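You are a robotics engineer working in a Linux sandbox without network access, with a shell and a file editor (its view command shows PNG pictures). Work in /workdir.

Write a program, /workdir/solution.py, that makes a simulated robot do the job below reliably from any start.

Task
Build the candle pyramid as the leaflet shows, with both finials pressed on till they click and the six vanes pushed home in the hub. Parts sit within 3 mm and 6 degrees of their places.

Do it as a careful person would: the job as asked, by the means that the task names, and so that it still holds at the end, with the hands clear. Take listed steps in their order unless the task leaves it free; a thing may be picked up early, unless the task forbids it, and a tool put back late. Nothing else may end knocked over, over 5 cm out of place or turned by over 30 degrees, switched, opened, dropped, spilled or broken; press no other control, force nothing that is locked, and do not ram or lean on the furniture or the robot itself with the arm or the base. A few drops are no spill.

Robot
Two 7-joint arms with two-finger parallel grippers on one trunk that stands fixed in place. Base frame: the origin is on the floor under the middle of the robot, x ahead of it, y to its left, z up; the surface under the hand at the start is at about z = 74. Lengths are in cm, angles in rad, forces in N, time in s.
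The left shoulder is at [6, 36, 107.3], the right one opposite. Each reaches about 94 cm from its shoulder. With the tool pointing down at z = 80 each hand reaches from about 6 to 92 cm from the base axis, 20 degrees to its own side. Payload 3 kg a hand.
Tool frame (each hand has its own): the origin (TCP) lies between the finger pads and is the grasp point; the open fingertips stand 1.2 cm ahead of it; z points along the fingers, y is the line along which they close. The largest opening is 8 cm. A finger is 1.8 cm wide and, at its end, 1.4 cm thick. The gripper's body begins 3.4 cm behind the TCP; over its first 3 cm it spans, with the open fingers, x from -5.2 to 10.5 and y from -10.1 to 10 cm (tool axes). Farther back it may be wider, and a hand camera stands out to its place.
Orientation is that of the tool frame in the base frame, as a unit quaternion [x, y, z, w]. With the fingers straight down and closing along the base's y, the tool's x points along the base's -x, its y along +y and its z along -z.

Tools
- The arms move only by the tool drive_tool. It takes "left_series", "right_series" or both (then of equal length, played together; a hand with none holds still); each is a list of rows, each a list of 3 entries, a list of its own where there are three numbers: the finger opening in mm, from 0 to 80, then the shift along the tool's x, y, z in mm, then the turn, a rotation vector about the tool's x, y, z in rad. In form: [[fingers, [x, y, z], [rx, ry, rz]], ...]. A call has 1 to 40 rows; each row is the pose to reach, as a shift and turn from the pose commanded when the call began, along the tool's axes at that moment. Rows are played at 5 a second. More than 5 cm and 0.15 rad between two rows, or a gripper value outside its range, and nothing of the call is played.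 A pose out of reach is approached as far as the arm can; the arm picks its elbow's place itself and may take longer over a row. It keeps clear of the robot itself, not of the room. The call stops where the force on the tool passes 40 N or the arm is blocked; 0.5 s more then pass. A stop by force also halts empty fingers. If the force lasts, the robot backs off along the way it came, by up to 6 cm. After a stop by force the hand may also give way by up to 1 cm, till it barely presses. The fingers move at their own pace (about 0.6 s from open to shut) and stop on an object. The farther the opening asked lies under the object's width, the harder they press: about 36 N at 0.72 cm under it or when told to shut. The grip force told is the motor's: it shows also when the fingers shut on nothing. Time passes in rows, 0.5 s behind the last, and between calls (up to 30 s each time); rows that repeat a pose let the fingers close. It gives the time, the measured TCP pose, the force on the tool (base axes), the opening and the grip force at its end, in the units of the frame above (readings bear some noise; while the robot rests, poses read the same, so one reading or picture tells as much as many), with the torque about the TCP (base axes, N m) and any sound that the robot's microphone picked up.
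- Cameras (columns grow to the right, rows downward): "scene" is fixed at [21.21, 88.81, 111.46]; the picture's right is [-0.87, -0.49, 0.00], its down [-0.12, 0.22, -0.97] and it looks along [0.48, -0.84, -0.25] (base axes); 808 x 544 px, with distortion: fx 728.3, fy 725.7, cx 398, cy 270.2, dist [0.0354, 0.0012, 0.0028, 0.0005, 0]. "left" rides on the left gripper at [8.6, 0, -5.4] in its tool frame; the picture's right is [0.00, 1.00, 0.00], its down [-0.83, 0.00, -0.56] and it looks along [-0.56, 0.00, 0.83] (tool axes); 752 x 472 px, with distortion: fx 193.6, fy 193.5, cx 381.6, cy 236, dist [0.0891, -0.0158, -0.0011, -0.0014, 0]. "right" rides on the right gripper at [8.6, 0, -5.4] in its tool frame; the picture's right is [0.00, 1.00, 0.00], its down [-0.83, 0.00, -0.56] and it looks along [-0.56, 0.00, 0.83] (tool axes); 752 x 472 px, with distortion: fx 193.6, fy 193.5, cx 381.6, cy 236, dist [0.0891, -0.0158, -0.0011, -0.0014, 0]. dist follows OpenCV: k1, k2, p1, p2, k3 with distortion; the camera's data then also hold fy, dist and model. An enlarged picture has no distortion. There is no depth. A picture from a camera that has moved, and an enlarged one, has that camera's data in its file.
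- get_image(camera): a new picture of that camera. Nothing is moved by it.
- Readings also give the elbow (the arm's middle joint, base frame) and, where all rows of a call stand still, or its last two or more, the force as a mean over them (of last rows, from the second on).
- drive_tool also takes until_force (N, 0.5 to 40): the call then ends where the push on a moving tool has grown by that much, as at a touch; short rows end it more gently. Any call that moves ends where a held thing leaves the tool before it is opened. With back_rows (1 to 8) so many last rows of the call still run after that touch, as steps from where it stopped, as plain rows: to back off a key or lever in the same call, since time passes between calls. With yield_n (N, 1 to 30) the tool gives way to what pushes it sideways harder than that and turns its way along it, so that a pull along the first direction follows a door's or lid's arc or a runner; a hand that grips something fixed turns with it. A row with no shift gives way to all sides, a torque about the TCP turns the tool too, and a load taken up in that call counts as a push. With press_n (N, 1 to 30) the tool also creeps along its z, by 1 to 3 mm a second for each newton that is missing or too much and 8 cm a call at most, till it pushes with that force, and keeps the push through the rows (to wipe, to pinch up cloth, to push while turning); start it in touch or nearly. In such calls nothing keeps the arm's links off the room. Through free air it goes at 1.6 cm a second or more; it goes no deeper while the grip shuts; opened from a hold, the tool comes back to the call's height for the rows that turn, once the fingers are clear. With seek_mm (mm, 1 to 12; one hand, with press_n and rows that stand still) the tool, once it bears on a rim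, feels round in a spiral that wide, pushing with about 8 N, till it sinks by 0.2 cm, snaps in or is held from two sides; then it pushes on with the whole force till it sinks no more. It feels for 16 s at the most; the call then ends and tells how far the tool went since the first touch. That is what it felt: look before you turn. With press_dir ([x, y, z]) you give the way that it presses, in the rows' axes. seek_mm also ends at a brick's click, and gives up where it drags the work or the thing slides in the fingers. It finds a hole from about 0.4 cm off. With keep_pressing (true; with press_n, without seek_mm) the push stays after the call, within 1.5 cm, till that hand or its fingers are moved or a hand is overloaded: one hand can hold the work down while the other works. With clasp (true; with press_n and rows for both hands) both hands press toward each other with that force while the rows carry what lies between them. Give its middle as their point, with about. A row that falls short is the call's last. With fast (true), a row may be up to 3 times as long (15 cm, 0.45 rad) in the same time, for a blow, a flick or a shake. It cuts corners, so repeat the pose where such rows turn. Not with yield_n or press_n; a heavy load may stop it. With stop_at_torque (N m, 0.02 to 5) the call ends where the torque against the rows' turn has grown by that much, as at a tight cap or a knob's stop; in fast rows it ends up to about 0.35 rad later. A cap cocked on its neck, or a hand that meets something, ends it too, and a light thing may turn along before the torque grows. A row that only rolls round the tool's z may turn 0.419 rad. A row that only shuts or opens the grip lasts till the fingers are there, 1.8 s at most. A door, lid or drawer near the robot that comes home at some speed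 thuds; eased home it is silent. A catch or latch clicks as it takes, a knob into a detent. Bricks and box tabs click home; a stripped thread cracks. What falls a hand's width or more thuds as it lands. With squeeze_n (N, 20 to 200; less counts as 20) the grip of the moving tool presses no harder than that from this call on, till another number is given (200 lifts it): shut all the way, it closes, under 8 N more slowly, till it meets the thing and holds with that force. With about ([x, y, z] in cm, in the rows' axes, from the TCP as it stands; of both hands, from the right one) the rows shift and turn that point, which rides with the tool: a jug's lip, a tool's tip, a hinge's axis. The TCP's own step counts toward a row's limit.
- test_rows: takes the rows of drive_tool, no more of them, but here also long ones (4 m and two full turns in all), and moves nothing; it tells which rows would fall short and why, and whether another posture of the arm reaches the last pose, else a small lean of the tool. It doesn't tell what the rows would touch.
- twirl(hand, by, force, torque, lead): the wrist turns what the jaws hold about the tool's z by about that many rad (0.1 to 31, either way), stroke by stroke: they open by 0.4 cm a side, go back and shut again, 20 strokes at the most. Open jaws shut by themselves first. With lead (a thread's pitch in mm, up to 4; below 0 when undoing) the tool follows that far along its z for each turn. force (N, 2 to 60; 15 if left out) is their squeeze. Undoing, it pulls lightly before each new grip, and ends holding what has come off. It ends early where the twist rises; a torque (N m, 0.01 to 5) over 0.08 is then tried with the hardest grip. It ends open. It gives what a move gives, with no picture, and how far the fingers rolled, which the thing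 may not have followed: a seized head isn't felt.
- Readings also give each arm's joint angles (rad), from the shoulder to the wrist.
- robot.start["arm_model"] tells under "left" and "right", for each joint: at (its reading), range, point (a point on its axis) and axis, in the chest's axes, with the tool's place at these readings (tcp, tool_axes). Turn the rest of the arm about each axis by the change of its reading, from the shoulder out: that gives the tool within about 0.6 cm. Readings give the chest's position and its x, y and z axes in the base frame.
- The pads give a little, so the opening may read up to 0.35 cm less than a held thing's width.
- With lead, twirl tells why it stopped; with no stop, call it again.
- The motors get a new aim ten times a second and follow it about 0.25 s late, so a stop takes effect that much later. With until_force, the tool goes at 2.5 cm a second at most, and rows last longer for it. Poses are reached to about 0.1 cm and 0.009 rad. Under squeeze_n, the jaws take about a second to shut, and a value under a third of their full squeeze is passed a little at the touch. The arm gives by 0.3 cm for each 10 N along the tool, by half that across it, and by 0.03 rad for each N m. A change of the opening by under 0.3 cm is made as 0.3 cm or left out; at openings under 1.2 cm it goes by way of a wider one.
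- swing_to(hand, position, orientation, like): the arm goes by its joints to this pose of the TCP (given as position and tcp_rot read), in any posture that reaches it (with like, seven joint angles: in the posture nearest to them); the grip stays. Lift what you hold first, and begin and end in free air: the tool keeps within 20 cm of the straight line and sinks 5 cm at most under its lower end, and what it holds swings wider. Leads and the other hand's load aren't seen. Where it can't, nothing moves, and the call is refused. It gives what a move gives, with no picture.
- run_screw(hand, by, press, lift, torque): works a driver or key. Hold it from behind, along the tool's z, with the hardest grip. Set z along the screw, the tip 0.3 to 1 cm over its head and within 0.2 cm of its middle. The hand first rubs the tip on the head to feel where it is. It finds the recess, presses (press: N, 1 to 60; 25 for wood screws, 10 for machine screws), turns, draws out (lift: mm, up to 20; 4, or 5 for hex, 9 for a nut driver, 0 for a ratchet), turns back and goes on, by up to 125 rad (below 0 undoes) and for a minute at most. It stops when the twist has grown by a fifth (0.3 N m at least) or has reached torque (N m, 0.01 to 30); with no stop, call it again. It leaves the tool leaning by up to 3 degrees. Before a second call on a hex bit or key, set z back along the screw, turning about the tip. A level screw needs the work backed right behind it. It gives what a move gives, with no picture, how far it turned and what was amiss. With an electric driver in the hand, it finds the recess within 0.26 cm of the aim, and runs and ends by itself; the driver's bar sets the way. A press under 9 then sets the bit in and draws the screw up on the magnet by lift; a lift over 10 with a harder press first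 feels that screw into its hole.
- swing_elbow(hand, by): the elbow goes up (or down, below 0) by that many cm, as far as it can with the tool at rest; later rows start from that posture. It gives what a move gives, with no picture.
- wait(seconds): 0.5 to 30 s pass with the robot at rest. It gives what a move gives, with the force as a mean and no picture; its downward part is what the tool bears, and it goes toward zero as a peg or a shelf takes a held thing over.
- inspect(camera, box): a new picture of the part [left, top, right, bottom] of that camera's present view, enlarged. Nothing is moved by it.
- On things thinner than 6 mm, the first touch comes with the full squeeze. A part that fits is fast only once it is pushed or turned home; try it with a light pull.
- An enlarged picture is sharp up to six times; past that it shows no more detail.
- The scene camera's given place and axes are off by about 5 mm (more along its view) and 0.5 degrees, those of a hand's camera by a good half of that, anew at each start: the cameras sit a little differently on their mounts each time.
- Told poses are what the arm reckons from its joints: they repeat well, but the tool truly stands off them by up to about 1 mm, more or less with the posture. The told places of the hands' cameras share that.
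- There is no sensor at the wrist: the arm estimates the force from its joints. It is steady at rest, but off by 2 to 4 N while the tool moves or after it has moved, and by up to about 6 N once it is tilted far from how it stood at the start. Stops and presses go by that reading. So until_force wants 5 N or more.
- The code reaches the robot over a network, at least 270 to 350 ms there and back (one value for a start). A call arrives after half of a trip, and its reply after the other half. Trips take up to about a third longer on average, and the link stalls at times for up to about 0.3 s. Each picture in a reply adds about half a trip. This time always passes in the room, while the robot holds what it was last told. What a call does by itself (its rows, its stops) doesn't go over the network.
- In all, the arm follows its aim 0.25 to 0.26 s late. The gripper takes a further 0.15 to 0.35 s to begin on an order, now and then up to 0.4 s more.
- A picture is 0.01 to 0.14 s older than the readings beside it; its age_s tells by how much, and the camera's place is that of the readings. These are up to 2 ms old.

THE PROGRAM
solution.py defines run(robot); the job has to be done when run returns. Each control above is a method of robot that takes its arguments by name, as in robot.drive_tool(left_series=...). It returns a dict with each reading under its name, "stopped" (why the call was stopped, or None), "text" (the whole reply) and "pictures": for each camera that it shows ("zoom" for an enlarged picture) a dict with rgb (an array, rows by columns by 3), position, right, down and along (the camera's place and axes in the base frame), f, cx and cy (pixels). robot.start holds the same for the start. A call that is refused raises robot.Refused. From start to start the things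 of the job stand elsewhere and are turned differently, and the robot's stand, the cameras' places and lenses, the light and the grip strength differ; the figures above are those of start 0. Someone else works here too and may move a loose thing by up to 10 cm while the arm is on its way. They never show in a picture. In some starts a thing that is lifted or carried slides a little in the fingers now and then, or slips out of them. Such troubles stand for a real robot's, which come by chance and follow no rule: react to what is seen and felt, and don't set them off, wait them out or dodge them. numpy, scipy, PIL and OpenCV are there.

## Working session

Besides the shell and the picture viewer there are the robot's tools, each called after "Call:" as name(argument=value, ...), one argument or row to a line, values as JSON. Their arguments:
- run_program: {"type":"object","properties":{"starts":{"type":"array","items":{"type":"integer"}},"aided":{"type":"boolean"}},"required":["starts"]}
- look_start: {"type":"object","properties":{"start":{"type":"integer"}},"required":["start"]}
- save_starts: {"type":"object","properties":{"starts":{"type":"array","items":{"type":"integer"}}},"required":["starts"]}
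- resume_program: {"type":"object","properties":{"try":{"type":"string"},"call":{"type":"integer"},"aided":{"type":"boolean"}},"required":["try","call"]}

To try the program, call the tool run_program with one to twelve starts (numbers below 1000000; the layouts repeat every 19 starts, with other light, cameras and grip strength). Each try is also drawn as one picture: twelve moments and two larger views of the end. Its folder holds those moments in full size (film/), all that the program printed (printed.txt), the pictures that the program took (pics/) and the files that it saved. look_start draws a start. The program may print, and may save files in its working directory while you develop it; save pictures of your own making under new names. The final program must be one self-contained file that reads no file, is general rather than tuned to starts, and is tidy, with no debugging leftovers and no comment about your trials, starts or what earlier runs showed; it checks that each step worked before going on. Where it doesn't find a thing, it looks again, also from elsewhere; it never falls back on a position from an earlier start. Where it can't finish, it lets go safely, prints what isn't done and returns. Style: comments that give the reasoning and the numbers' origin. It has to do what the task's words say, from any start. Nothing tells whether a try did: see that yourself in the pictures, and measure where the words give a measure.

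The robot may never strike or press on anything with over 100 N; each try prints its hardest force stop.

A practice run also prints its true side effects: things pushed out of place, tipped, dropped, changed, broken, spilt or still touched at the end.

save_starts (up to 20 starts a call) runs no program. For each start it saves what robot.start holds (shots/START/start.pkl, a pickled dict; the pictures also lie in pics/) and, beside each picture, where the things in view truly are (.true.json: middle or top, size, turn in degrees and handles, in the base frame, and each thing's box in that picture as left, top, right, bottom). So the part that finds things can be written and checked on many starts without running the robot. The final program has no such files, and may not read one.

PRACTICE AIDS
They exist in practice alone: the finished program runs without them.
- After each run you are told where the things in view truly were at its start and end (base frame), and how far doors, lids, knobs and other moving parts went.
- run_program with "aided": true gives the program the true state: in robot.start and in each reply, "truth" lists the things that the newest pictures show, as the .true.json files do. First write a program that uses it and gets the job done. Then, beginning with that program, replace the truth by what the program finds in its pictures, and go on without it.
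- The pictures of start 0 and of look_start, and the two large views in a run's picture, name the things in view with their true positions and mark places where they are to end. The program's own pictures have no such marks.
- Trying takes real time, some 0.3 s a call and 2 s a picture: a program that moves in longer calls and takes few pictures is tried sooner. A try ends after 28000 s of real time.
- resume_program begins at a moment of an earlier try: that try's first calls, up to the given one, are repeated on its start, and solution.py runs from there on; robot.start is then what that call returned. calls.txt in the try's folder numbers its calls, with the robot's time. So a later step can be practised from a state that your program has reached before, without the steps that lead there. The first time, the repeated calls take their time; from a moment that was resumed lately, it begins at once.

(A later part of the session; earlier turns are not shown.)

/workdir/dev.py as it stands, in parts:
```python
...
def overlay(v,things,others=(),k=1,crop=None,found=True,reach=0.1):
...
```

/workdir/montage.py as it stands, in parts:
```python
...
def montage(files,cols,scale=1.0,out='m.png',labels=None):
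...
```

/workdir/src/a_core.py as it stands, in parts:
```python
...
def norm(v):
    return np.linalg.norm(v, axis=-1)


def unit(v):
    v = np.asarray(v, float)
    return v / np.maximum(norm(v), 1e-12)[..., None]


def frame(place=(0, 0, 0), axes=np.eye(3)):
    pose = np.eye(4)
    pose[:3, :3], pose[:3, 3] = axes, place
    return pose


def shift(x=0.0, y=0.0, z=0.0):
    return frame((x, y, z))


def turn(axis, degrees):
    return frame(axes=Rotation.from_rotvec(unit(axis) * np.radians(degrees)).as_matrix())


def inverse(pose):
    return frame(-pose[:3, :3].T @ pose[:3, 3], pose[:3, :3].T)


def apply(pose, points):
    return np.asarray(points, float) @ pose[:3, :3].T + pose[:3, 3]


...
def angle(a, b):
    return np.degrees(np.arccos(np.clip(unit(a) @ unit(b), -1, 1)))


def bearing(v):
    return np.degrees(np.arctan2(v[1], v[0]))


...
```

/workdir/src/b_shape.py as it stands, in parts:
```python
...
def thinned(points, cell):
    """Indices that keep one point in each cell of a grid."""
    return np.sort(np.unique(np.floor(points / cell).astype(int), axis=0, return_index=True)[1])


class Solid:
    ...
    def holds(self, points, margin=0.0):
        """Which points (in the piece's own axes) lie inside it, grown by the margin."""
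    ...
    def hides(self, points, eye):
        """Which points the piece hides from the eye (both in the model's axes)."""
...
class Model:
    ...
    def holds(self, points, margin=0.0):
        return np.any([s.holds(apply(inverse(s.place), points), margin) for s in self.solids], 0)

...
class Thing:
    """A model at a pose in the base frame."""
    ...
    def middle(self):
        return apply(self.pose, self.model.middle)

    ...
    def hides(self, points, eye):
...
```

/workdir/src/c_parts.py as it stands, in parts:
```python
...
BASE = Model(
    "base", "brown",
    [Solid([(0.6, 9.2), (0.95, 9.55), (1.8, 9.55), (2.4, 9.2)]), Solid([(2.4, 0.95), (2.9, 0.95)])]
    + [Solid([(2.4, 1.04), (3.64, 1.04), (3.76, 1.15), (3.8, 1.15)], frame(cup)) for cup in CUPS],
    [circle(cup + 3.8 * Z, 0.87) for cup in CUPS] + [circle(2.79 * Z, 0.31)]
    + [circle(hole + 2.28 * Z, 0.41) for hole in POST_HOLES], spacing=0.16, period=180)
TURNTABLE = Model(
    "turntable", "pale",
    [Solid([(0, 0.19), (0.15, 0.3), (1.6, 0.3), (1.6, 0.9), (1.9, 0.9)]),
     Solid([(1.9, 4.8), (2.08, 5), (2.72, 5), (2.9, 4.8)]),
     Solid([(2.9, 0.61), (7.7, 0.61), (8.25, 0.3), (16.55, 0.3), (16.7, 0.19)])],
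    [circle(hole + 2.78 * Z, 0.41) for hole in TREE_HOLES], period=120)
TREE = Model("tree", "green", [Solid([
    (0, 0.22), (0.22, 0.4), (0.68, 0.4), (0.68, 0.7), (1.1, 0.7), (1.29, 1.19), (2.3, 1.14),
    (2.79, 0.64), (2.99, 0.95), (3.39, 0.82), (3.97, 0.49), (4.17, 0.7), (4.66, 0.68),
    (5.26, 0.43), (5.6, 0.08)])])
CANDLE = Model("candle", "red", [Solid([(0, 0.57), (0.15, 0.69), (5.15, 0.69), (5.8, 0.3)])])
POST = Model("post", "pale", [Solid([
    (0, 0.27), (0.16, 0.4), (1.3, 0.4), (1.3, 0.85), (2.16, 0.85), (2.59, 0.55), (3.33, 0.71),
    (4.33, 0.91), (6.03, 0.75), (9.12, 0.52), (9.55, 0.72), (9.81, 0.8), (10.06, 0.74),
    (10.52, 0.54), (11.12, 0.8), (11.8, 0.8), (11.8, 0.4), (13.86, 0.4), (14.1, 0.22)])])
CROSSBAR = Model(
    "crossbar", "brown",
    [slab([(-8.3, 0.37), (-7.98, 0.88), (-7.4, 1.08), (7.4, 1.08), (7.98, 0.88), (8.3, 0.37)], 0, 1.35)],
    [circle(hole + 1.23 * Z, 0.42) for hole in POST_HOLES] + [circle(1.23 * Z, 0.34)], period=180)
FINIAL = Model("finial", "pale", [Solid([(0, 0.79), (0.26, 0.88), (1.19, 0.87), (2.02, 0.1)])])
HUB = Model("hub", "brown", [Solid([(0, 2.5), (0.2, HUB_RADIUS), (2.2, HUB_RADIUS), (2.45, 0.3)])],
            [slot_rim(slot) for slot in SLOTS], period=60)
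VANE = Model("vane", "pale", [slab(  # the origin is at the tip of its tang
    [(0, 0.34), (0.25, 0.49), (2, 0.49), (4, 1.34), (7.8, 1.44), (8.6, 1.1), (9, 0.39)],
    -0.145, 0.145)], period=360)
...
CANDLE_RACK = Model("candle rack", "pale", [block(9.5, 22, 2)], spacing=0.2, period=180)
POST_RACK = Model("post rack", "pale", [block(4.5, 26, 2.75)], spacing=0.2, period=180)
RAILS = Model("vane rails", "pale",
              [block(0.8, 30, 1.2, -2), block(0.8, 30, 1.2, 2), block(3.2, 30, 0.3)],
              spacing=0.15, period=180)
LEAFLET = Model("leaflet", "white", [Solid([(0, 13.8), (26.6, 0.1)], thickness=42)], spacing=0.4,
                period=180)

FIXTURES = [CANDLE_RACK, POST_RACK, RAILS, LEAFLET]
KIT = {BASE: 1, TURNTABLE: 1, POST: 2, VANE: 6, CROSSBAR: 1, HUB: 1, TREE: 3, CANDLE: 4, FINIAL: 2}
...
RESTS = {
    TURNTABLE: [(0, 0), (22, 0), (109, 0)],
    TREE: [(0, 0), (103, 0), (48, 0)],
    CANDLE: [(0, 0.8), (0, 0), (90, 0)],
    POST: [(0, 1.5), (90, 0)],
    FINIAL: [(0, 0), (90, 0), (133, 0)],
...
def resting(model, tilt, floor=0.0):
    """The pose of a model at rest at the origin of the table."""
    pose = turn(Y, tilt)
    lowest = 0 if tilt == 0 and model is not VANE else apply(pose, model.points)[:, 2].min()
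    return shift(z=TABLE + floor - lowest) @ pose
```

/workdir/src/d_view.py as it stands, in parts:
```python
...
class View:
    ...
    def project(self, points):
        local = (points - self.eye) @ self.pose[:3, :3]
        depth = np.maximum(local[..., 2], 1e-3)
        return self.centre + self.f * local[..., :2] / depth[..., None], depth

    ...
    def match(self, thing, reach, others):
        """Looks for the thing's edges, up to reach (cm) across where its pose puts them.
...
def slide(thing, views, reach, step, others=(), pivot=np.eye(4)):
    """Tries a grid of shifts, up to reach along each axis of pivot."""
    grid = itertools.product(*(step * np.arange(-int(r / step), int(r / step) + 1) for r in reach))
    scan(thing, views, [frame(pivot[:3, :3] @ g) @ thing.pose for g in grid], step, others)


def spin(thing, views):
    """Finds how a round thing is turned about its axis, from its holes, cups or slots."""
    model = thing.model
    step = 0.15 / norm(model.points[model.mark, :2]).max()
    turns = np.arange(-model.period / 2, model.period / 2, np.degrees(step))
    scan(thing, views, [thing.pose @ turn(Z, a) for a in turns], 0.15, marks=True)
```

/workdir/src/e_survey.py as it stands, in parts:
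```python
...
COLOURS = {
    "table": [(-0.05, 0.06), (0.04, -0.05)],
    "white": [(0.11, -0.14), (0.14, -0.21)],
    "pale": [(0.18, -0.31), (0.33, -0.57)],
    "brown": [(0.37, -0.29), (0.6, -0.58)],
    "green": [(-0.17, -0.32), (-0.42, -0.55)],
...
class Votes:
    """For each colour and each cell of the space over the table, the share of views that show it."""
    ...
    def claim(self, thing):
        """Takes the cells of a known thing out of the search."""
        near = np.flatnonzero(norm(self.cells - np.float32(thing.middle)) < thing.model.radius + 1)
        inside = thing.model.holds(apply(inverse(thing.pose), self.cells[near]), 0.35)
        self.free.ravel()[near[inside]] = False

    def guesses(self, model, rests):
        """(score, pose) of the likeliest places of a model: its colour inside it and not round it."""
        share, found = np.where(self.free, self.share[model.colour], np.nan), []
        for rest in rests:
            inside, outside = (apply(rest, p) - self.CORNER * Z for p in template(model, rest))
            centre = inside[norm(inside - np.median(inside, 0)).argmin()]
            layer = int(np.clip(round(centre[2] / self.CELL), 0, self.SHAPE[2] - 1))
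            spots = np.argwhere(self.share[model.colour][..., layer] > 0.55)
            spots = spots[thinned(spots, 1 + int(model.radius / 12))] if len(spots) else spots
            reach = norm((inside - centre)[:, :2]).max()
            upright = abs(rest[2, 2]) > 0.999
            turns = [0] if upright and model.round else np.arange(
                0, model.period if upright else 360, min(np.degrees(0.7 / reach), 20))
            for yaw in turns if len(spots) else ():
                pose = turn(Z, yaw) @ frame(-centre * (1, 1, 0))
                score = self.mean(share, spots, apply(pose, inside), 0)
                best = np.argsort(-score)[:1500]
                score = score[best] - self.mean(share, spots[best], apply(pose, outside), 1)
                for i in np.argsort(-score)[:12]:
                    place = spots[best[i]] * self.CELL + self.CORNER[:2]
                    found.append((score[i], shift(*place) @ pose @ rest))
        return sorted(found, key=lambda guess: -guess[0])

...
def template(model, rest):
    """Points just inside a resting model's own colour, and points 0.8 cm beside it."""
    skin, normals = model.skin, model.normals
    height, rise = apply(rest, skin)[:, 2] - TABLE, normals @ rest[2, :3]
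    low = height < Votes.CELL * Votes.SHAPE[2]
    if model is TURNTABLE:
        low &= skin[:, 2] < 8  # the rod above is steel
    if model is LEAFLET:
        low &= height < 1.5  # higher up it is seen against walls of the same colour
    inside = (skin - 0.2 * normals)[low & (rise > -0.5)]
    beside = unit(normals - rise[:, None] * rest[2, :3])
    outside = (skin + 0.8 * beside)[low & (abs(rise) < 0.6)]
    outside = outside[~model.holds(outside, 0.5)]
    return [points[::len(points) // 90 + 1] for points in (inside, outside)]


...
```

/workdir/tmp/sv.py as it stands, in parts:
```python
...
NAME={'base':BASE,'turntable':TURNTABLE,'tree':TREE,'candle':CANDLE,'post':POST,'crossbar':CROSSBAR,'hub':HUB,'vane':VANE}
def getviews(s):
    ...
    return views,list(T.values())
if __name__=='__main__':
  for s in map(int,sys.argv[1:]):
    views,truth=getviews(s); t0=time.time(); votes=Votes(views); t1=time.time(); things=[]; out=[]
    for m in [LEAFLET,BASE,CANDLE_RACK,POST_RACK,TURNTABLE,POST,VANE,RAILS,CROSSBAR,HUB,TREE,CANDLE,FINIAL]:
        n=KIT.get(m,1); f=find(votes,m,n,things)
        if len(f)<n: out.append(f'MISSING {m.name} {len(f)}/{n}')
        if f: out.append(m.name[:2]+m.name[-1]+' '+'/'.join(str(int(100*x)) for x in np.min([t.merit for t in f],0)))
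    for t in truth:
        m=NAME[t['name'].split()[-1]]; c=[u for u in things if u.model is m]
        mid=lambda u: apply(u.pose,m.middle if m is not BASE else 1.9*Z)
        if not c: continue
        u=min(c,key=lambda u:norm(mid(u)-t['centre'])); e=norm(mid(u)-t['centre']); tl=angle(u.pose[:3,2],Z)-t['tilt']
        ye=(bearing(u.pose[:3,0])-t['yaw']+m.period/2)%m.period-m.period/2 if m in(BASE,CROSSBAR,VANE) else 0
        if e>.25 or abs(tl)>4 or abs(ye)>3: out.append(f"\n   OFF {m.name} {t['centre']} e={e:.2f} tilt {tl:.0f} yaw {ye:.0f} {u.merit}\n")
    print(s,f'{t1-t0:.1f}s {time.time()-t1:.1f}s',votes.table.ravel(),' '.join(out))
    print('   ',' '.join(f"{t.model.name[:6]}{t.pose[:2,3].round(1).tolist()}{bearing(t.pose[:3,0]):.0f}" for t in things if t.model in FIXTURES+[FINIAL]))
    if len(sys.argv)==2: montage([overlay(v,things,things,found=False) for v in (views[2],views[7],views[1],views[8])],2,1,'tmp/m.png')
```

View /workdir/start0/pics/000_scene.png

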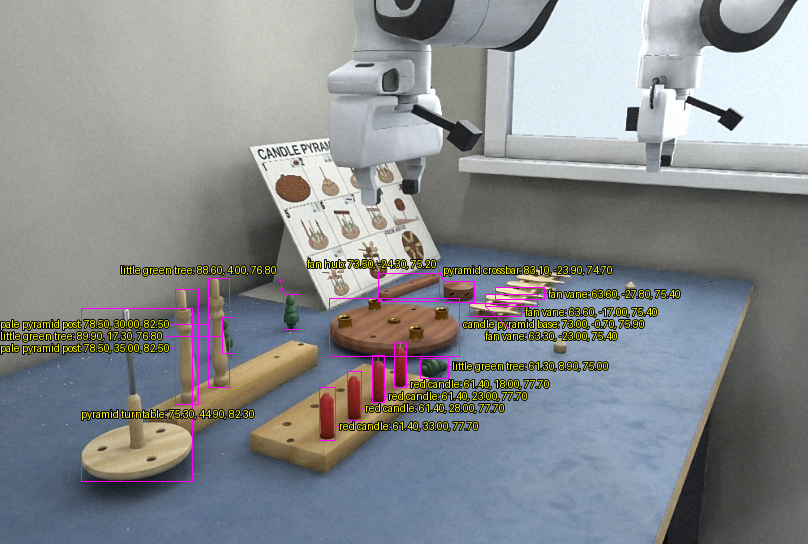

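```bash
cd /workdir; python3 - <<'E'
s=open('src/e_survey.py').read()
i=s.index('    def guesses(self, model, rests):')
s=s[:i]+'''    def guesses(self, model, rest, near):
        """Likely poses of a resting model, best first: its colour inside it and not round it."""
        share, found = np.where(self.free, self.share[model.colour], np.nan), []
        inside, outside = (apply(rest, p) - self.CORNER * Z for p in template(model, rest))
        centre = inside[norm(inside - np.median(inside, 0)).argmin()]
        layer = int(np.clip(round(centre[2] / self.CELL), 0, self.SHAPE[2] - 1))
        spots = np.argwhere(self.share[model.colour][..., layer] > 0.55)
        if near is not None:
            spots = spots[norm(spots * self.CELL + self.CORNER[:2] - near[:2]) < model.radius]
        if not len(spots):
            return []
        spots = spots[thinned(spots, 1 + int(model.radius / 12))]
        upright = abs(rest[2, 2]) > 0.999
        step = min(np.degrees(0.7 / norm((inside - centre)[:, :2]).max()), 20)
        turns = np.arange(0, model.period if upright else 360, step)
        for yaw in [0] if upright and model.round or model is LEAFLET else turns:
            pose = turn(Z, yaw) @ frame(-centre * (1, 1, 0))
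            score = self.mean(share, spots, apply(pose, inside), 0)
            best = np.argsort(-score)[:1500]
            score = score[best] - self.mean(share, spots[best], apply(pose, outside), 1)
            found += [(score[i], shift(*spots[best[i]] * self.CELL + self.CORNER[:2]) @ pose @ rest)
                      for i in np.argsort(-score)[:40] if score[i] > 0.25]
        return [pose for _, pose in sorted(found, key=lambda guess: -guess[0])]

    def mean(self, share, spots, points, doubt):
        """The mean share at the points about each spot; where few cells are free it tends to doubt."""
        cells = np.round(points / self.CELL).astype(int)
        x, y = ((spots[:, [i]] + cells[:, i]).clip(0, self.SHAPE[i] - 1) for i in (0, 1))
        votes = share[x, y, cells[:, 2].clip(0, self.SHAPE[2] - 1)]
        known = (~np.isnan(votes)).sum(1)
        lacking = (0.5 * len(points) - known).clip(0)
        return (np.nansum(votes, 1) + doubt * lacking) / (known + lacking)


def template(model, rest):
    """Points just inside a resting model's own colour, and points 0.8 cm beside it."""
    skin, normals = model.skin, model.normals
    height, rise = apply(rest, skin)[:, 2] - TABLE, normals @ rest[2, :3]
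    low = height < Votes.CELL * Votes.SHAPE[2]
    if model is TURNTABLE:
        low &= skin[:, 2] < 8  # the rod above is steel
    if model is LEAFLET:
        low &= (height < 1.5) & (skin[:, 0] < -8)  # only its front foot is seen against the table
    inside = (skin - 0.2 * normals)[low & (rise > -0.5)]
    beside = unit(normals - rise[:, None] * rest[2, :3])
    outside = (skin + 0.8 * beside)[low & (abs(rise) < 0.6)]
    outside = outside[~model.holds(outside, 0.5)]
    return [points[::len(points) // 90 + 1] for points in (inside, outside)]


def agreement(thing, views, others):
    """The share of a thing's visible surface that has its colour, and not from another thing."""
    model, right, telling, facing = thing.model, 0, 0, 0
    some = slice(None, None, len(model.skin) // 150 + 1)
    points = apply(thing.pose, (model.skin - 0.1 * model.normals)[some])
    normals = model.normals[some] @ thing.pose[:3, :3].T
    for view in views:
        index, seen = view.cells(view.project(points)[0])
        seen &= (normals * unit(view.eye - points)).sum(1) > 0.3
        facing += seen.sum()
        beyond = points + 30 * unit(points - view.eye)
        for other in others:
            if other is not thing:
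                ends = beyond if other.model.colour == model.colour else points
                seen[seen] = ~other.hides(ends[seen], view.eye)
        right += (view.colours[index][seen] == list(COLOURS).index(model.colour)).sum()
        telling += seen.sum()
    return right / max(telling, 0.25 * facing, 1)


def looseness(thing):
    """How far the pose of a loose thing may differ from the rest that it was taken to have."""
    if abs(thing.pose[2, 2]) < 0.9995 or thing.model in (TURNTABLE, VANE):
        return 1, 1, 0.5, 8, 8, 10
    return 1, 1, 0.5 if thing.model in (CANDLE, POST) else 0.03, 0.5, 0.5, 10


def alike(model, a, b):
    """Whether two poses of a model are within reach of the same fit."""
    axis = 2 if model.round else 0
    turned = angle(a[:3, axis], b[:3, axis])
    if not model.round and model.period == 180:
        turned = min(turned, 180 - turned)
    return turned < 25 and norm(apply(a, model.middle) - apply(b, model.middle)) < 1 + model.radius / 6


def overlap(a, b):
    """Whether much of one thing lies in another (a candle in its rack has a fifth in it)."""
    return (norm(a.middle - b.middle) < a.model.radius + b.model.radius
            and b.model.holds(apply(inverse(b.pose), a.skin), 0.3 * (a.model is b.model)).mean() > 0.35)


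def find(votes, model, count, things, near=None):
    """Adds up to count more of a model to things, and gives them."""
    fitted, chosen = [], []
    for rest in RESTS.get(model, [(0, 0)]):
        tried = []
        for pose in votes.guesses(model, resting(model, *rest), near):
            if len(tried) > 2 + 1.5 * count:
                break
            if any(alike(model, pose, other) for other in tried):
                continue
            tried.append(pose)
            thing = Thing(model, pose)
            views = [v for v in votes.views if v.cells(v.project(thing.middle)[0])[1]]
            views = sorted(views, key=lambda v: norm(v.eye - thing.middle))[:5]
            if model.round and model.period:
                spin(thing, views)
            if model in FIXTURES:
                slide(thing, views, (1, 3, 0), 0.4, things, pose)
            thing.merit = fit(thing, views, looseness(thing), 0.6, things), agreement(thing, views, things)
            fitted.append((thing.merit[0] * thing.merit[1], thing))
        chosen = []
        for merit, thing in sorted(fitted, key=lambda pair: -pair[0]):
            taken = things + [t for _, t in chosen]
            if len(chosen) < count and not any(overlap(thing, other) for other in taken):
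                chosen.append((merit, thing))
        if len(chosen) == count and chosen[-1][0] > 0.62:
            break  # all found beyond doubt: the less usual rests need no search
    found = [thing for merit, thing in chosen if merit > 0.35 or model in FIXTURES]
    for thing in found:
        things.append(thing)
        votes.claim(thing)
    return found


def find_all(votes, things):
    """Looks for whatever is not yet among the things; the easiest to tell come first."""
    for thing in things:
        votes.claim(thing)
    for model in (LEAFLET, BASE, CANDLE, TREE, CROSSBAR, HUB, CANDLE_RACK, TURNTABLE, POST, POST_RACK,
                  VANE, RAILS, FINIAL):
        lacking = KIT.get(model, 1) - sum(thing.model is model for thing in things)
        borne = [thing.middle for thing in things if thing.model is FIXTURES.get(model)]
        if lacking:
            find(votes, model, lacking, things, np.median(borne, 0) if borne else None)
'''
open('src/e_survey.py','w').write(s)
s=open('src/c_parts.py').read()
s=s.replace("FIXTURES = [CANDLE_RACK, POST_RACK, RAILS, LEAFLET]","FIXTURES = {CANDLE_RACK: CANDLE, POST_RACK: POST, RAILS: VANE, LEAFLET: None}  # and what each bears")
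s=s.replace("TURNTABLE: [(0, 0), (22, 0), (109, 0)],","TURNTABLE: [(0, 0), (22, 0), (0, 1.2), (22, 0.8), (109, 0)],")
s=s.replace("TREE: [(0, 0), (103, 0), (48, 0)],","TREE: [(0, 0), (103, 0)],")
s=s.replace("CANDLE: [(0, 0.8), (0, 0), (90, 0)],","CANDLE: [(0, 0.8), (90, 0)],")
open('src/c_parts.py','w').write(s)
s=open('tmp/sv.py').read()
i=s.index("if __name__")
s=s[:i]+'''if __name__=='__main__':
  for s in map(int,sys.argv[1:]):
    views,truth=getviews(s); t0=time.time(); votes=Votes(views); things=[]; out=[]
    find_all(votes,things)
    for m in list(KIT)+list(FIXTURES):
        f=[t for t in things if t.model is m]; n=KIT.get(m,1)
        if len(f)<n: out.append(f'MISSING {m.name} {len(f)}/{n};')
        if f and m in KIT and min(np.prod(t.merit) for t in f)<.55: out.append(m.name+' '+'/'.join(str(int(100*x)) for x in min([t.merit for t in f],key=np.prod)))
    for t in truth:
        m=NAME[t['name'].split()[-1]]; c=[u for u in things if u.model is m]
        mid=lambda u: apply(u.pose,m.middle if m is not BASE else 1.9*Z)
        if not c: continue
        u=min(c,key=lambda u:norm(mid(u)-t['centre'])); e=norm(mid(u)-t['centre']); tl=angle(u.pose[:3,2],Z)-t['tilt']
        ye=(bearing(u.pose[:3,0])-t['yaw']+m.period/2)%m.period-m.period/2 if m in(BASE,CROSSBAR,VANE) else 0
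        if e>.45 or abs(tl)>6 or abs(ye)>4: out.append(f"OFF {m.name} e={e:.1f} t{tl:.0f} y{ye:.0f};")
    c0=min([t['centre'] for t in truth if 'candle'==t['name'].split()[-1]],key=lambda c:c[1])
    for m,d in ((CANDLE_RACK,(2.6,7.5)),(POST_RACK,(17.1,8)),(RAILS,(2.8,-48.5)),(LEAFLET,(41.4,-44.5))):
        for t in things:
            if t.model is m:
                e=t.pose[:2,3]-c0[:2]-d; y=(bearing(t.pose[:3,0])+90)%180-90
                if norm(e)>.6 or abs(y)>2: out.append(f'{m.name}{e.round(1)}{y:.0f}')
    print(s,f'{time.time()-t0:.0f}s',' '.join(out),'| fin',[t.pose[:2,3].round().astype(int).tolist() for t in things if t.model is FINIAL],flush=True)
    pickle.dump(([(t.model.name,t.pose) for t in things],votes.table),open(f'tmp/world{s}.pkl','wb'))
    if len(sys.argv)==2: montage([overlay(v,things,things,found=False) for v in (views[2],views[7],views[1],views[8])],2,1,'tmp/m.png')
'''
open('tmp/sv.py','w').write(s)
E
cat > tmp/svall.sh <<'E'
export OMP_NUM_THREADS=1; cd /workdir
python3 tmp/sv.py 0 1 2 3 4 5 6 7 8 > tmp/o1.txt 2>&1 & python3 tmp/sv.py 9 10 12 13 14 15 16 17 18 > tmp/o2.txt 2>&1; wait; cat tmp/o1.txt tmp/o2.txt | cut -c1-330
E
bash tmp/svall.sh
```

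```text
0 11s MISSING vane 3/6; vane 46/95 OFF vane e=5.9 t1 y-6; OFF vane e=10.7 t1 y-1; post rack[-0.  1.]0 leaflet[19.4 58. ]2 | fin [[50, -7], [48, -43]]
1 10s MISSING vane 2/6; vane 37/96 OFF vane e=25.4 t4 y1; OFF vane e=20.4 t4 y1; OFF vane e=15.4 t4 y1; post rack[-0.4 -2.9]-0 leaflet[-1.2  0.2]2 | fin [[55, -42], [73, -24]]
2 11s MISSING turntable 0/1; candle 59/82 finial 54/84 OFF candle e=0.6 t0 y0; OFF candle e=0.6 t0 y0; post rack[0.1 0.8]-0 leaflet[-2.7  8.3]2 | fin [[43, -28], [40, -29]]
3 11s MISSING vane 4/6; vane 55/85 tree 85/63 OFF vane e=5.0 t1 y-0; OFF vane e=10.0 t1 y-0; leaflet[19.2 55.2]2 | fin [[79, -6], [71, -5]]
4 10s vane 40/92 candle 61/78 OFF candle e=0.5 t0 y0; OFF vane e=24.9 t6 y0; OFF vane e=19.9 t6 y0; OFF vane e=14.9 t6 y0; post rack[-0.1 -4.6]-0 vane rails[-0.2 14.2]0 leaflet[-1.3  0.3]1 | fin [[73, -50], [72, -19]]
5 10s MISSING vane 4/6; vane 39/96 tree 52/82 OFF tree e=34.0 t0 y0; OFF vane e=4.8 t1 y-3; OFF vane e=10.0 t1 y-0; post rack[0.1 1. ]-0 | fin [[65, -25], [59, 14]]
6 12s MISSING vane 5/6; vane 46/76 OFF vane e=5.0 t2 y0; leaflet[19.  56.1]-0 | fin [[71, -19], [46, -27]]
7 11s MISSING vane 1/6; candle 62/80 finial 50/95 OFF crossbar e=0.7 t0 y1; OFF vane e=25.8 t5 y-3; OFF vane e=20.2 t5 y1; OFF vane e=15.2 t5 y1; post rack[-0.3  1.1]-0 vane rails[-0.3 -3.5]0 leaflet[-1.4 -4.2]1 | fin [[72, -39], [72, -43]]
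8 10s MISSING vane 3/6; vane 40/88 candle 68/77 OFF vane e=1.6 t5 y-1; OFF vane e=6.0 t5 y-5; OFF vane e=10.8 t5 y-2; | fin [[67, -30], [63, -24]]
9 11s base 39/95 MISSING vane 2/6; vane 45/86 OFF vane e=1.9 t4 y2; OFF vane e=6.0 t4 y2; OFF vane e=10.9 t4 y2; post rack[-0.1  0.9]-0 leaflet[-0.9 -1.6]0 | fin [[50, -8], [63, -14]]
10 11s vane 42/91 tree 59/91 OFF vane e=5.4 t2 y2; post rack[-0.  1.]0 leaflet[-0.5 -3.5]0 | fin [[85, 4], [71, -10]]
12 10s MISSING vane 3/6; vane 45/96 tree 80/67 candle 80/67 OFF vane e=4.9 t1 y-0; OFF vane e=9.9 t1 y5; post rack[0.  1.1]-0 leaflet[19.1 60.2]-0 | fin [[67, -29], [43, -21]]
13 11s MISSING vane 3/6; vane 47/85 candle 49/70 OFF vane e=5.1 t1 y-0; OFF vane e=10.1 t1 y-0; vane rails[ 0.  -3.6]0 leaflet[-0.3 -1.6]-0 | fin [[44, -27], [57, -24]]
14 12s MISSING vane 4/6; vane 46/85 candle 60/82 OFF vane e=5.0 t4 y1; OFF vane e=10.0 t4 y1; post rack[-0.1  0.8]-0 leaflet[-1.2  0. ]-0 | fin [[67, -24], [49, 4]]
15 8s tree 69/52 candle 57/78 OFF crossbar e=0.9 t0 y0; leaflet[-2.  -0.4]0 | fin [[61, -31], [66, -24]]
16 11s vane 42/95 leaflet[18.6 66.4]1 | fin [[62, -26], [67, -43]]
17 13s turntable 50/92 MISSING vane 2/6; tree 53/95 candle 70/75 finial 51/98 OFF turntable e=0.9 t3 y0; OFF crossbar e=0.8 t0 y-1; OFF vane e=4.9 t1 y-0; OFF vane e=9.9 t1 y-0; post rack[-0.1  1.1]0 vane rails[-0.1 -0.9]-0 leaflet[18.4 23.6]-3 | fin [[62, -24], [62, -19]]
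18 10s MISSING turntable 0/1; candle 56/84 post rack[-0.   0.9]0 vane rails[ 0.1 -0.9]0 leaflet[18.8 63.9]1 | fin [[60, -37], [40, -10]]
```

```bash
cd /workdir; export OMP_NUM_THREADS=1; cat > tmp/t.py <<'E'
from sv import *
s=int(sys.argv[1]); views,truth=getviews(s)
W,tb=pickle.load(open(f'tmp/world{s}.pkl','rb')); M={m.name:m for m in list(KIT)+list(FIXTURES)}
things=[Thing(M[n],p) for n,p in W]
r=[t for t in things if t.model is RAILS][0]
vs=sorted([v for v in views if v.cells(v.project(r.middle)[0])[1]],key=lambda v:norm(v.eye-r.middle))[:3]
ims=[]
for v in vs:
    px=v.project(r.skin)[0]; lo=(px.min(0)-25).clip(0).astype(int); hi=(px.max(0)+25).astype(int)
    a=overlay(v,[t for t in things if t.model is VANE],things,k=4,found=False)[lo[1]*4:hi[1]*4,lo[0]*4:hi[0]*4]
    ims.append(a); print(a.shape, norm(v.eye-r.middle))
H=max(i.shape[0] for i in ims); 
cv2.imwrite('tmp/m.png',cv2.resize(np.hstack([np.pad(i,((0,H-i.shape[0]),(0,0),(0,0))) for i in ims]),None,fx=.7,fy=.7))
E
python3 tmp/t.py 1
```

```text
(332, 972, 3) 36.15223095260451
(480, 1172, 3) 36.55789861684602
(804, 576, 3) 40.39175230535931
```

View /workdir/tmp/m.png

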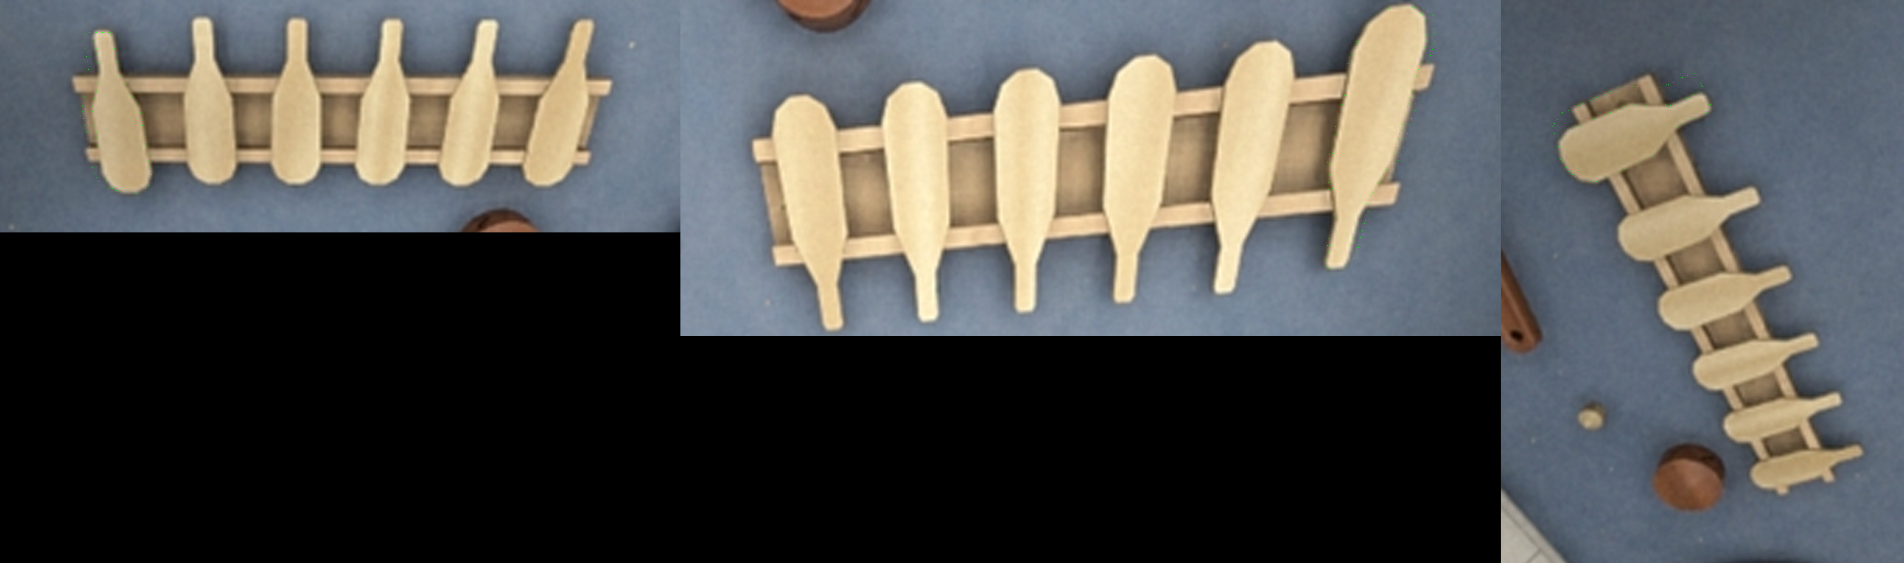

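```bash
cd /workdir; export OMP_NUM_THREADS=1; cat > tmp/t.py <<'E'
from sv import *
s=int(sys.argv[1]); views,truth=getviews(s)
W,tb=pickle.load(open(f'tmp/world{s}.pkl','rb')); M={m.name:m for m in list(KIT)+list(FIXTURES)}
things=[Thing(M[n],p) for n,p in W]
for m in (VANE,CANDLE,BASE,TREE):
  t=[t for t in things if t.model is m][0]; print(m.name,t.middle,angle(t.pose[:3,2],Z))
  vs=sorted([v for v in views if v.cells(v.project(t.middle)[0])[1]],key=lambda v:norm(v.eye-t.middle))[:5]
  for v in vs:
    P,n,uv,c=v.match(t,.06,things); px,d=v.project(apply(t.pose,P)); ms=((uv-px)*n).sum(1)
    print('  ',views.index(v),len(P),round(np.median(d)),v.project(t.middle)[0].round(),'clear',(c>.2).mean().round(2),'near',(abs(ms[c>.2])<1).mean().round(2),'shift',np.linalg.lstsq(n[c>.2],ms[c>.2],rcond=None)[0].round(1))
E
python3 tmp/t.py 1
```

```text
vane [ 68.986 -38.363  75.203] 3.5017644621684103
   7 65 33 [318. 163.] clear 1.0 near 1.0 shift [-0.1 -0.4]
   8 68 32 [313. 135.] clear 1.0 near 1.0 shift [0.1 0.1]
   9 110 26 [534.  53.] clear 1.0 near 0.95 shift [ 0.3 -0.2]
   5 34 50 [338. 280.] clear 1.0 near 0.94 shift [-0.  0.]
   6 42 51 [362. 287.] clear 1.0 near 1.0 shift [-0.5 -0.1]
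candle [66.34  37.997 77.454] 0.07932807619653928
   2 23 30 [447. 154.] clear 1.0 near 0.78 shift [ 0.  -0.1]
   3 21 29 [433. 139.] clear 1.0 near 0.9 shift [ 0.1 -0.2]
   4 29 26 [231.  84.] clear 0.97 near 0.86 shift [0.  0.3]
   0 18 47 [423. 281.] clear 1.0 near 0.89 shift [-0.3 -0.4]
   1 17 49 [408. 290.] clear 1.0 near 0.94 shift [-0.2 -0.6]
base [79.337  6.32  76.192] 0.1383151265730752
   2 326 37 [266. 224.] clear 0.95 near 0.63 shift [ 0.4 -0.6]
   1 334 38 [264. 221.] clear 0.92 near 0.68 shift [ 0.3 -0.5]
   6 473 32 [566. 162.] clear 0.94 near 0.91 shift [ 0.1 -0. ]
   7 359 37 [567. 223.] clear 0.94 near 0.79 shift [-0.7  0.2]
   3 221 49 [417. 289.] clear 0.9 near 0.49 shift [-0.1 -0.6]
tree [60.378 13.898 76.796] 0.08223726904425487
   4 22 33 [407. 149.] clear 1.0 near 0.82 shift [-0.6 -0.2]
   2 30 29 [276. 108.] clear 1.0 near 0.77 shift [-0.1 -1. ]
   1 18 38 [367. 199.] clear 1.0 near 0.89 shift [-0.1 -0.9]
   6 37 24 [547.   7.] clear 0.97 near 0.94 shift [0.2 0. ]
   3 16 43 [351. 247.] clear 1.0 near 0.69 shift [-0.2 -1.2]
```

```bash
cd /workdir; python3 - <<'E'
s=open('src/e_survey.py').read()
i=s.index('def find(votes'); j=s.index('def find_all')
s=s[:i]+'''def find(votes, model, count, things, near=None):
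    """Adds up to count more of a model to things.

    Merit is the share of edges that fit times the share of colour that agrees. Real things score
    0.6 to 0.95, chance likenesses under 0.4.
    """
    sure, unsure = [], []
    for rest in RESTS.get(model, [(0, 0)]):
        tried = []
        for pose in votes.guesses(model, resting(model, *rest), near) if len(sure) < count else ():
            thing = Thing(model, pose)
            if len(sure) == count or len(tried) > 3 + 3 * count:
                break
            if any(alike(model, pose, other) for other in tried) or any(
                    model.holds(apply(inverse(other.pose), thing.middle), 1.2) for other in sure):
                continue
            tried.append(pose)
            views = [v for v in votes.views if v.cells(v.project(thing.middle)[0])[1]]
            views = sorted(views, key=lambda v: norm(v.eye - thing.middle))[:5]
            if model.round and model.period:
                spin(thing, views)
            if model in FIXTURES:
                slide(thing, views, (2, 5, 0), 0.4, things, pose)
            merit = fit(thing, views, looseness(thing), 0.6, things) * agreement(thing, views, things)
            thing.merit = merit
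            if merit > 0.65 and not any(overlap(thing, other) for other in things + sure):
                sure.append(thing)
            elif merit > 0.35 or model in FIXTURES:
                unsure.append((merit, thing))
    for _, thing in sorted(unsure, key=lambda pair: -pair[0]):
        if len(sure) < count and not any(overlap(thing, other) for other in things + sure):
            sure.append(thing)
    for thing in sure:
        things.append(thing)
        votes.claim(thing)


'''+s[j:]
s=s.replace('''        low &= (height < 1.5) & (skin[:, 0] < -8)  # only its front foot is seen against the table
''','''        low &= height < 1.5  # higher up it is seen against walls of the same colour
''')
open('src/e_survey.py','w').write(s)
s=open('tmp/sv.py').read()
s=s.replace("min(np.prod(t.merit) for t in f)<.55: out.append(m.name+' '+'/'.join(str(int(100*x)) for x in min([t.merit for t in f],key=np.prod)))","min(t.merit for t in f)<.5: out.append(f'{m.name} {min(t.merit for t in f):.2f}')")
open('tmp/sv.py','w').write(s)
E
bash tmp/svall.sh
```

```text
0 11s MISSING vane 3/6; vane 0.40 OFF vane e=3.1 t8 y-87; OFF vane e=7.9 t8 y-82; post rack[-0.  1.]0 | fin [[50, -7], [48, -43]]
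1 14s MISSING vane 4/6; vane 0.35 OFF vane e=5.0 t1 y-0; OFF vane e=10.0 t1 y-0; | fin [[55, -42], [72, -34]]
2 14s MISSING turntable 0/1; candle 0.49 finial 0.47 OFF candle e=0.6 t0 y0; OFF candle e=0.6 t0 y0; post rack[0.1 0.8]-0 leaflet[-2.7  8.3]2 | fin [[43, -28], [39, -29]]
3 10s vane rails[-0. -1.]0 | fin [[71, -5], [79, -6]]
4 11s candle 0.48 MISSING vane rails 0/1; OFF candle e=0.5 t0 y0; OFF vane e=5.1 t3 y0; OFF vane e=4.9 t1 y1; post rack[-0.1 -5.3]-0 | fin [[73, -50], [84, -34]]
5 10s vane 0.39 tree 0.43 OFF tree e=34.0 t0 y0; OFF vane e=0.9 t6 y-0; post rack[0.1 1. ]-0 | fin [[59, 14], [65, -25]]
6 8s vane rails[-0.  -0.8]-0 leaflet[-0.1  1.7]-0 | fin [[71, -19], [45, -27]]
7 14s MISSING vane 3/6; candle 0.50 OFF crossbar e=0.7 t0 y1; OFF vane e=5.5 t1 y4; OFF vane e=10.5 t1 y4; post rack[-0.3  1.1]-0 vane rails[-0.3 -1.1]0 | fin [[72, -44], [72, -29]]
8 12s MISSING vane 3/6; vane 0.40 OFF vane e=2.9 t1 y-79; OFF vane e=7.7 t1 y-76; | fin [[67, -30], [63, -24]]
9 12s base 0.38 MISSING vane 2/6; OFF vane e=5.0 t2 y-0; OFF vane e=10.0 t2 y-0; post rack[-0.2  0.9]0 leaflet[19.9 43.2]-0 | fin [[50, -8], [70, -27]]
10 6s post rack[-0.  1.]0 leaflet[-0.5 -3.5]0 | fin [[71, -10], [85, 4]]
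12 11s post rack[0.  1.1]-0 | fin [[43, -21], [67, -29]]
13 12s MISSING vane 4/6; candle 0.35 OFF vane e=4.9 t2 y0; leaflet[-0.3 -1.6]-0 | fin [[44, -27], [62, -35]]
14 10s candle 0.50 post rack[-0.1  0.8]-0 | fin [[49, 4], [82, -4]]
15 6s tree 0.37 candle 0.45 OFF crossbar e=0.9 t0 y0; post rack[-0.1  0.9]-0 leaflet[19.9 56.4]-0 | fin [[61, -31], [66, -24]]
16 6s leaflet[-2.1  4.3]1 | fin [[62, -26], [67, -43]]
17 16s turntable 0.46 MISSING vane 3/6; OFF turntable e=0.9 t3 y0; OFF crossbar e=0.8 t0 y-1; OFF vane e=4.9 t1 y-0; post rack[-0.1  1.1]0 leaflet[20.3 48.8]0 | fin [[70, -25], [62, -24]]
18 9s MISSING turntable 0/1; candle 0.48 post rack[-0.   0.9]0 vane rails[ 0.1 -0.9]0 leaflet[-2.2  0.8]2 | fin [[60, -37], [40, -11]]
```

```bash
cd /workdir; export OMP_NUM_THREADS=1; cat > tmp/t.py <<'E'
from sv import *
s=int(sys.argv[1]); views,truth=getviews(s); votes=Votes(views)
W,tb=pickle.load(open(f'tmp/world{s}.pkl','rb')); M={m.name:m for m in list(KIT)+list(FIXTURES)}
things=[Thing(M[n],p) for n,p in W]
r=[t for t in things if t.model is RAILS][0]
i,j=((r.middle[:2]-votes.CORNER[:2])/.5).astype(int)
ims=[cv2.resize((votes.share['pale'][i-20:i+20,j-40:j+40,k]*255).astype(np.uint8),None,fx=5,fy=5,interpolation=0) for k in range(6)]
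cv2.imwrite('tmp/m.png',np.vstack([np.hstack(ims[:3]),np.hstack(ims[3:])]))
g=votes.guesses(VANE,resting(VANE,0,1.2),None); T=[]
for p in g:
    if not any(alike(VANE,p,q) for q in T): T.append(p)
print(len(g),[(apply(p,VANE.middle)[:2].round().tolist(),round(bearing(p[:3,0]))) for p in T[:24]])
E
python3 tmp/t.py 9
```

```text
1800 [([58.0, -39.0], 0), ([61.0, -39.0], 178), ([58.0, -13.0], 8), ([63.0, 23.0], 97), ([63.0, 37.0], 105), ([63.0, 21.0], 97), ([63.0, 40.0], -92), ([56.0, -39.0], 8), ([58.0, -18.0], 0), ([58.0, -23.0], 0), ([61.0, -39.0], 130), ([75.0, 21.0], 81), ([75.0, 23.0], 97), ([58.0, -33.0], 0), ([62.0, 40.0], 178), ([63.0, 29.0], 105), ([61.0, -39.0], 97), ([61.0, -13.0], 178), ([82.0, 28.0], -92), ([63.0, 35.0], 105), ([63.0, 27.0], 105), ([63.0, 31.0], 105), ([58.0, -28.0], 8), ([84.0, 30.0], -117)]
```

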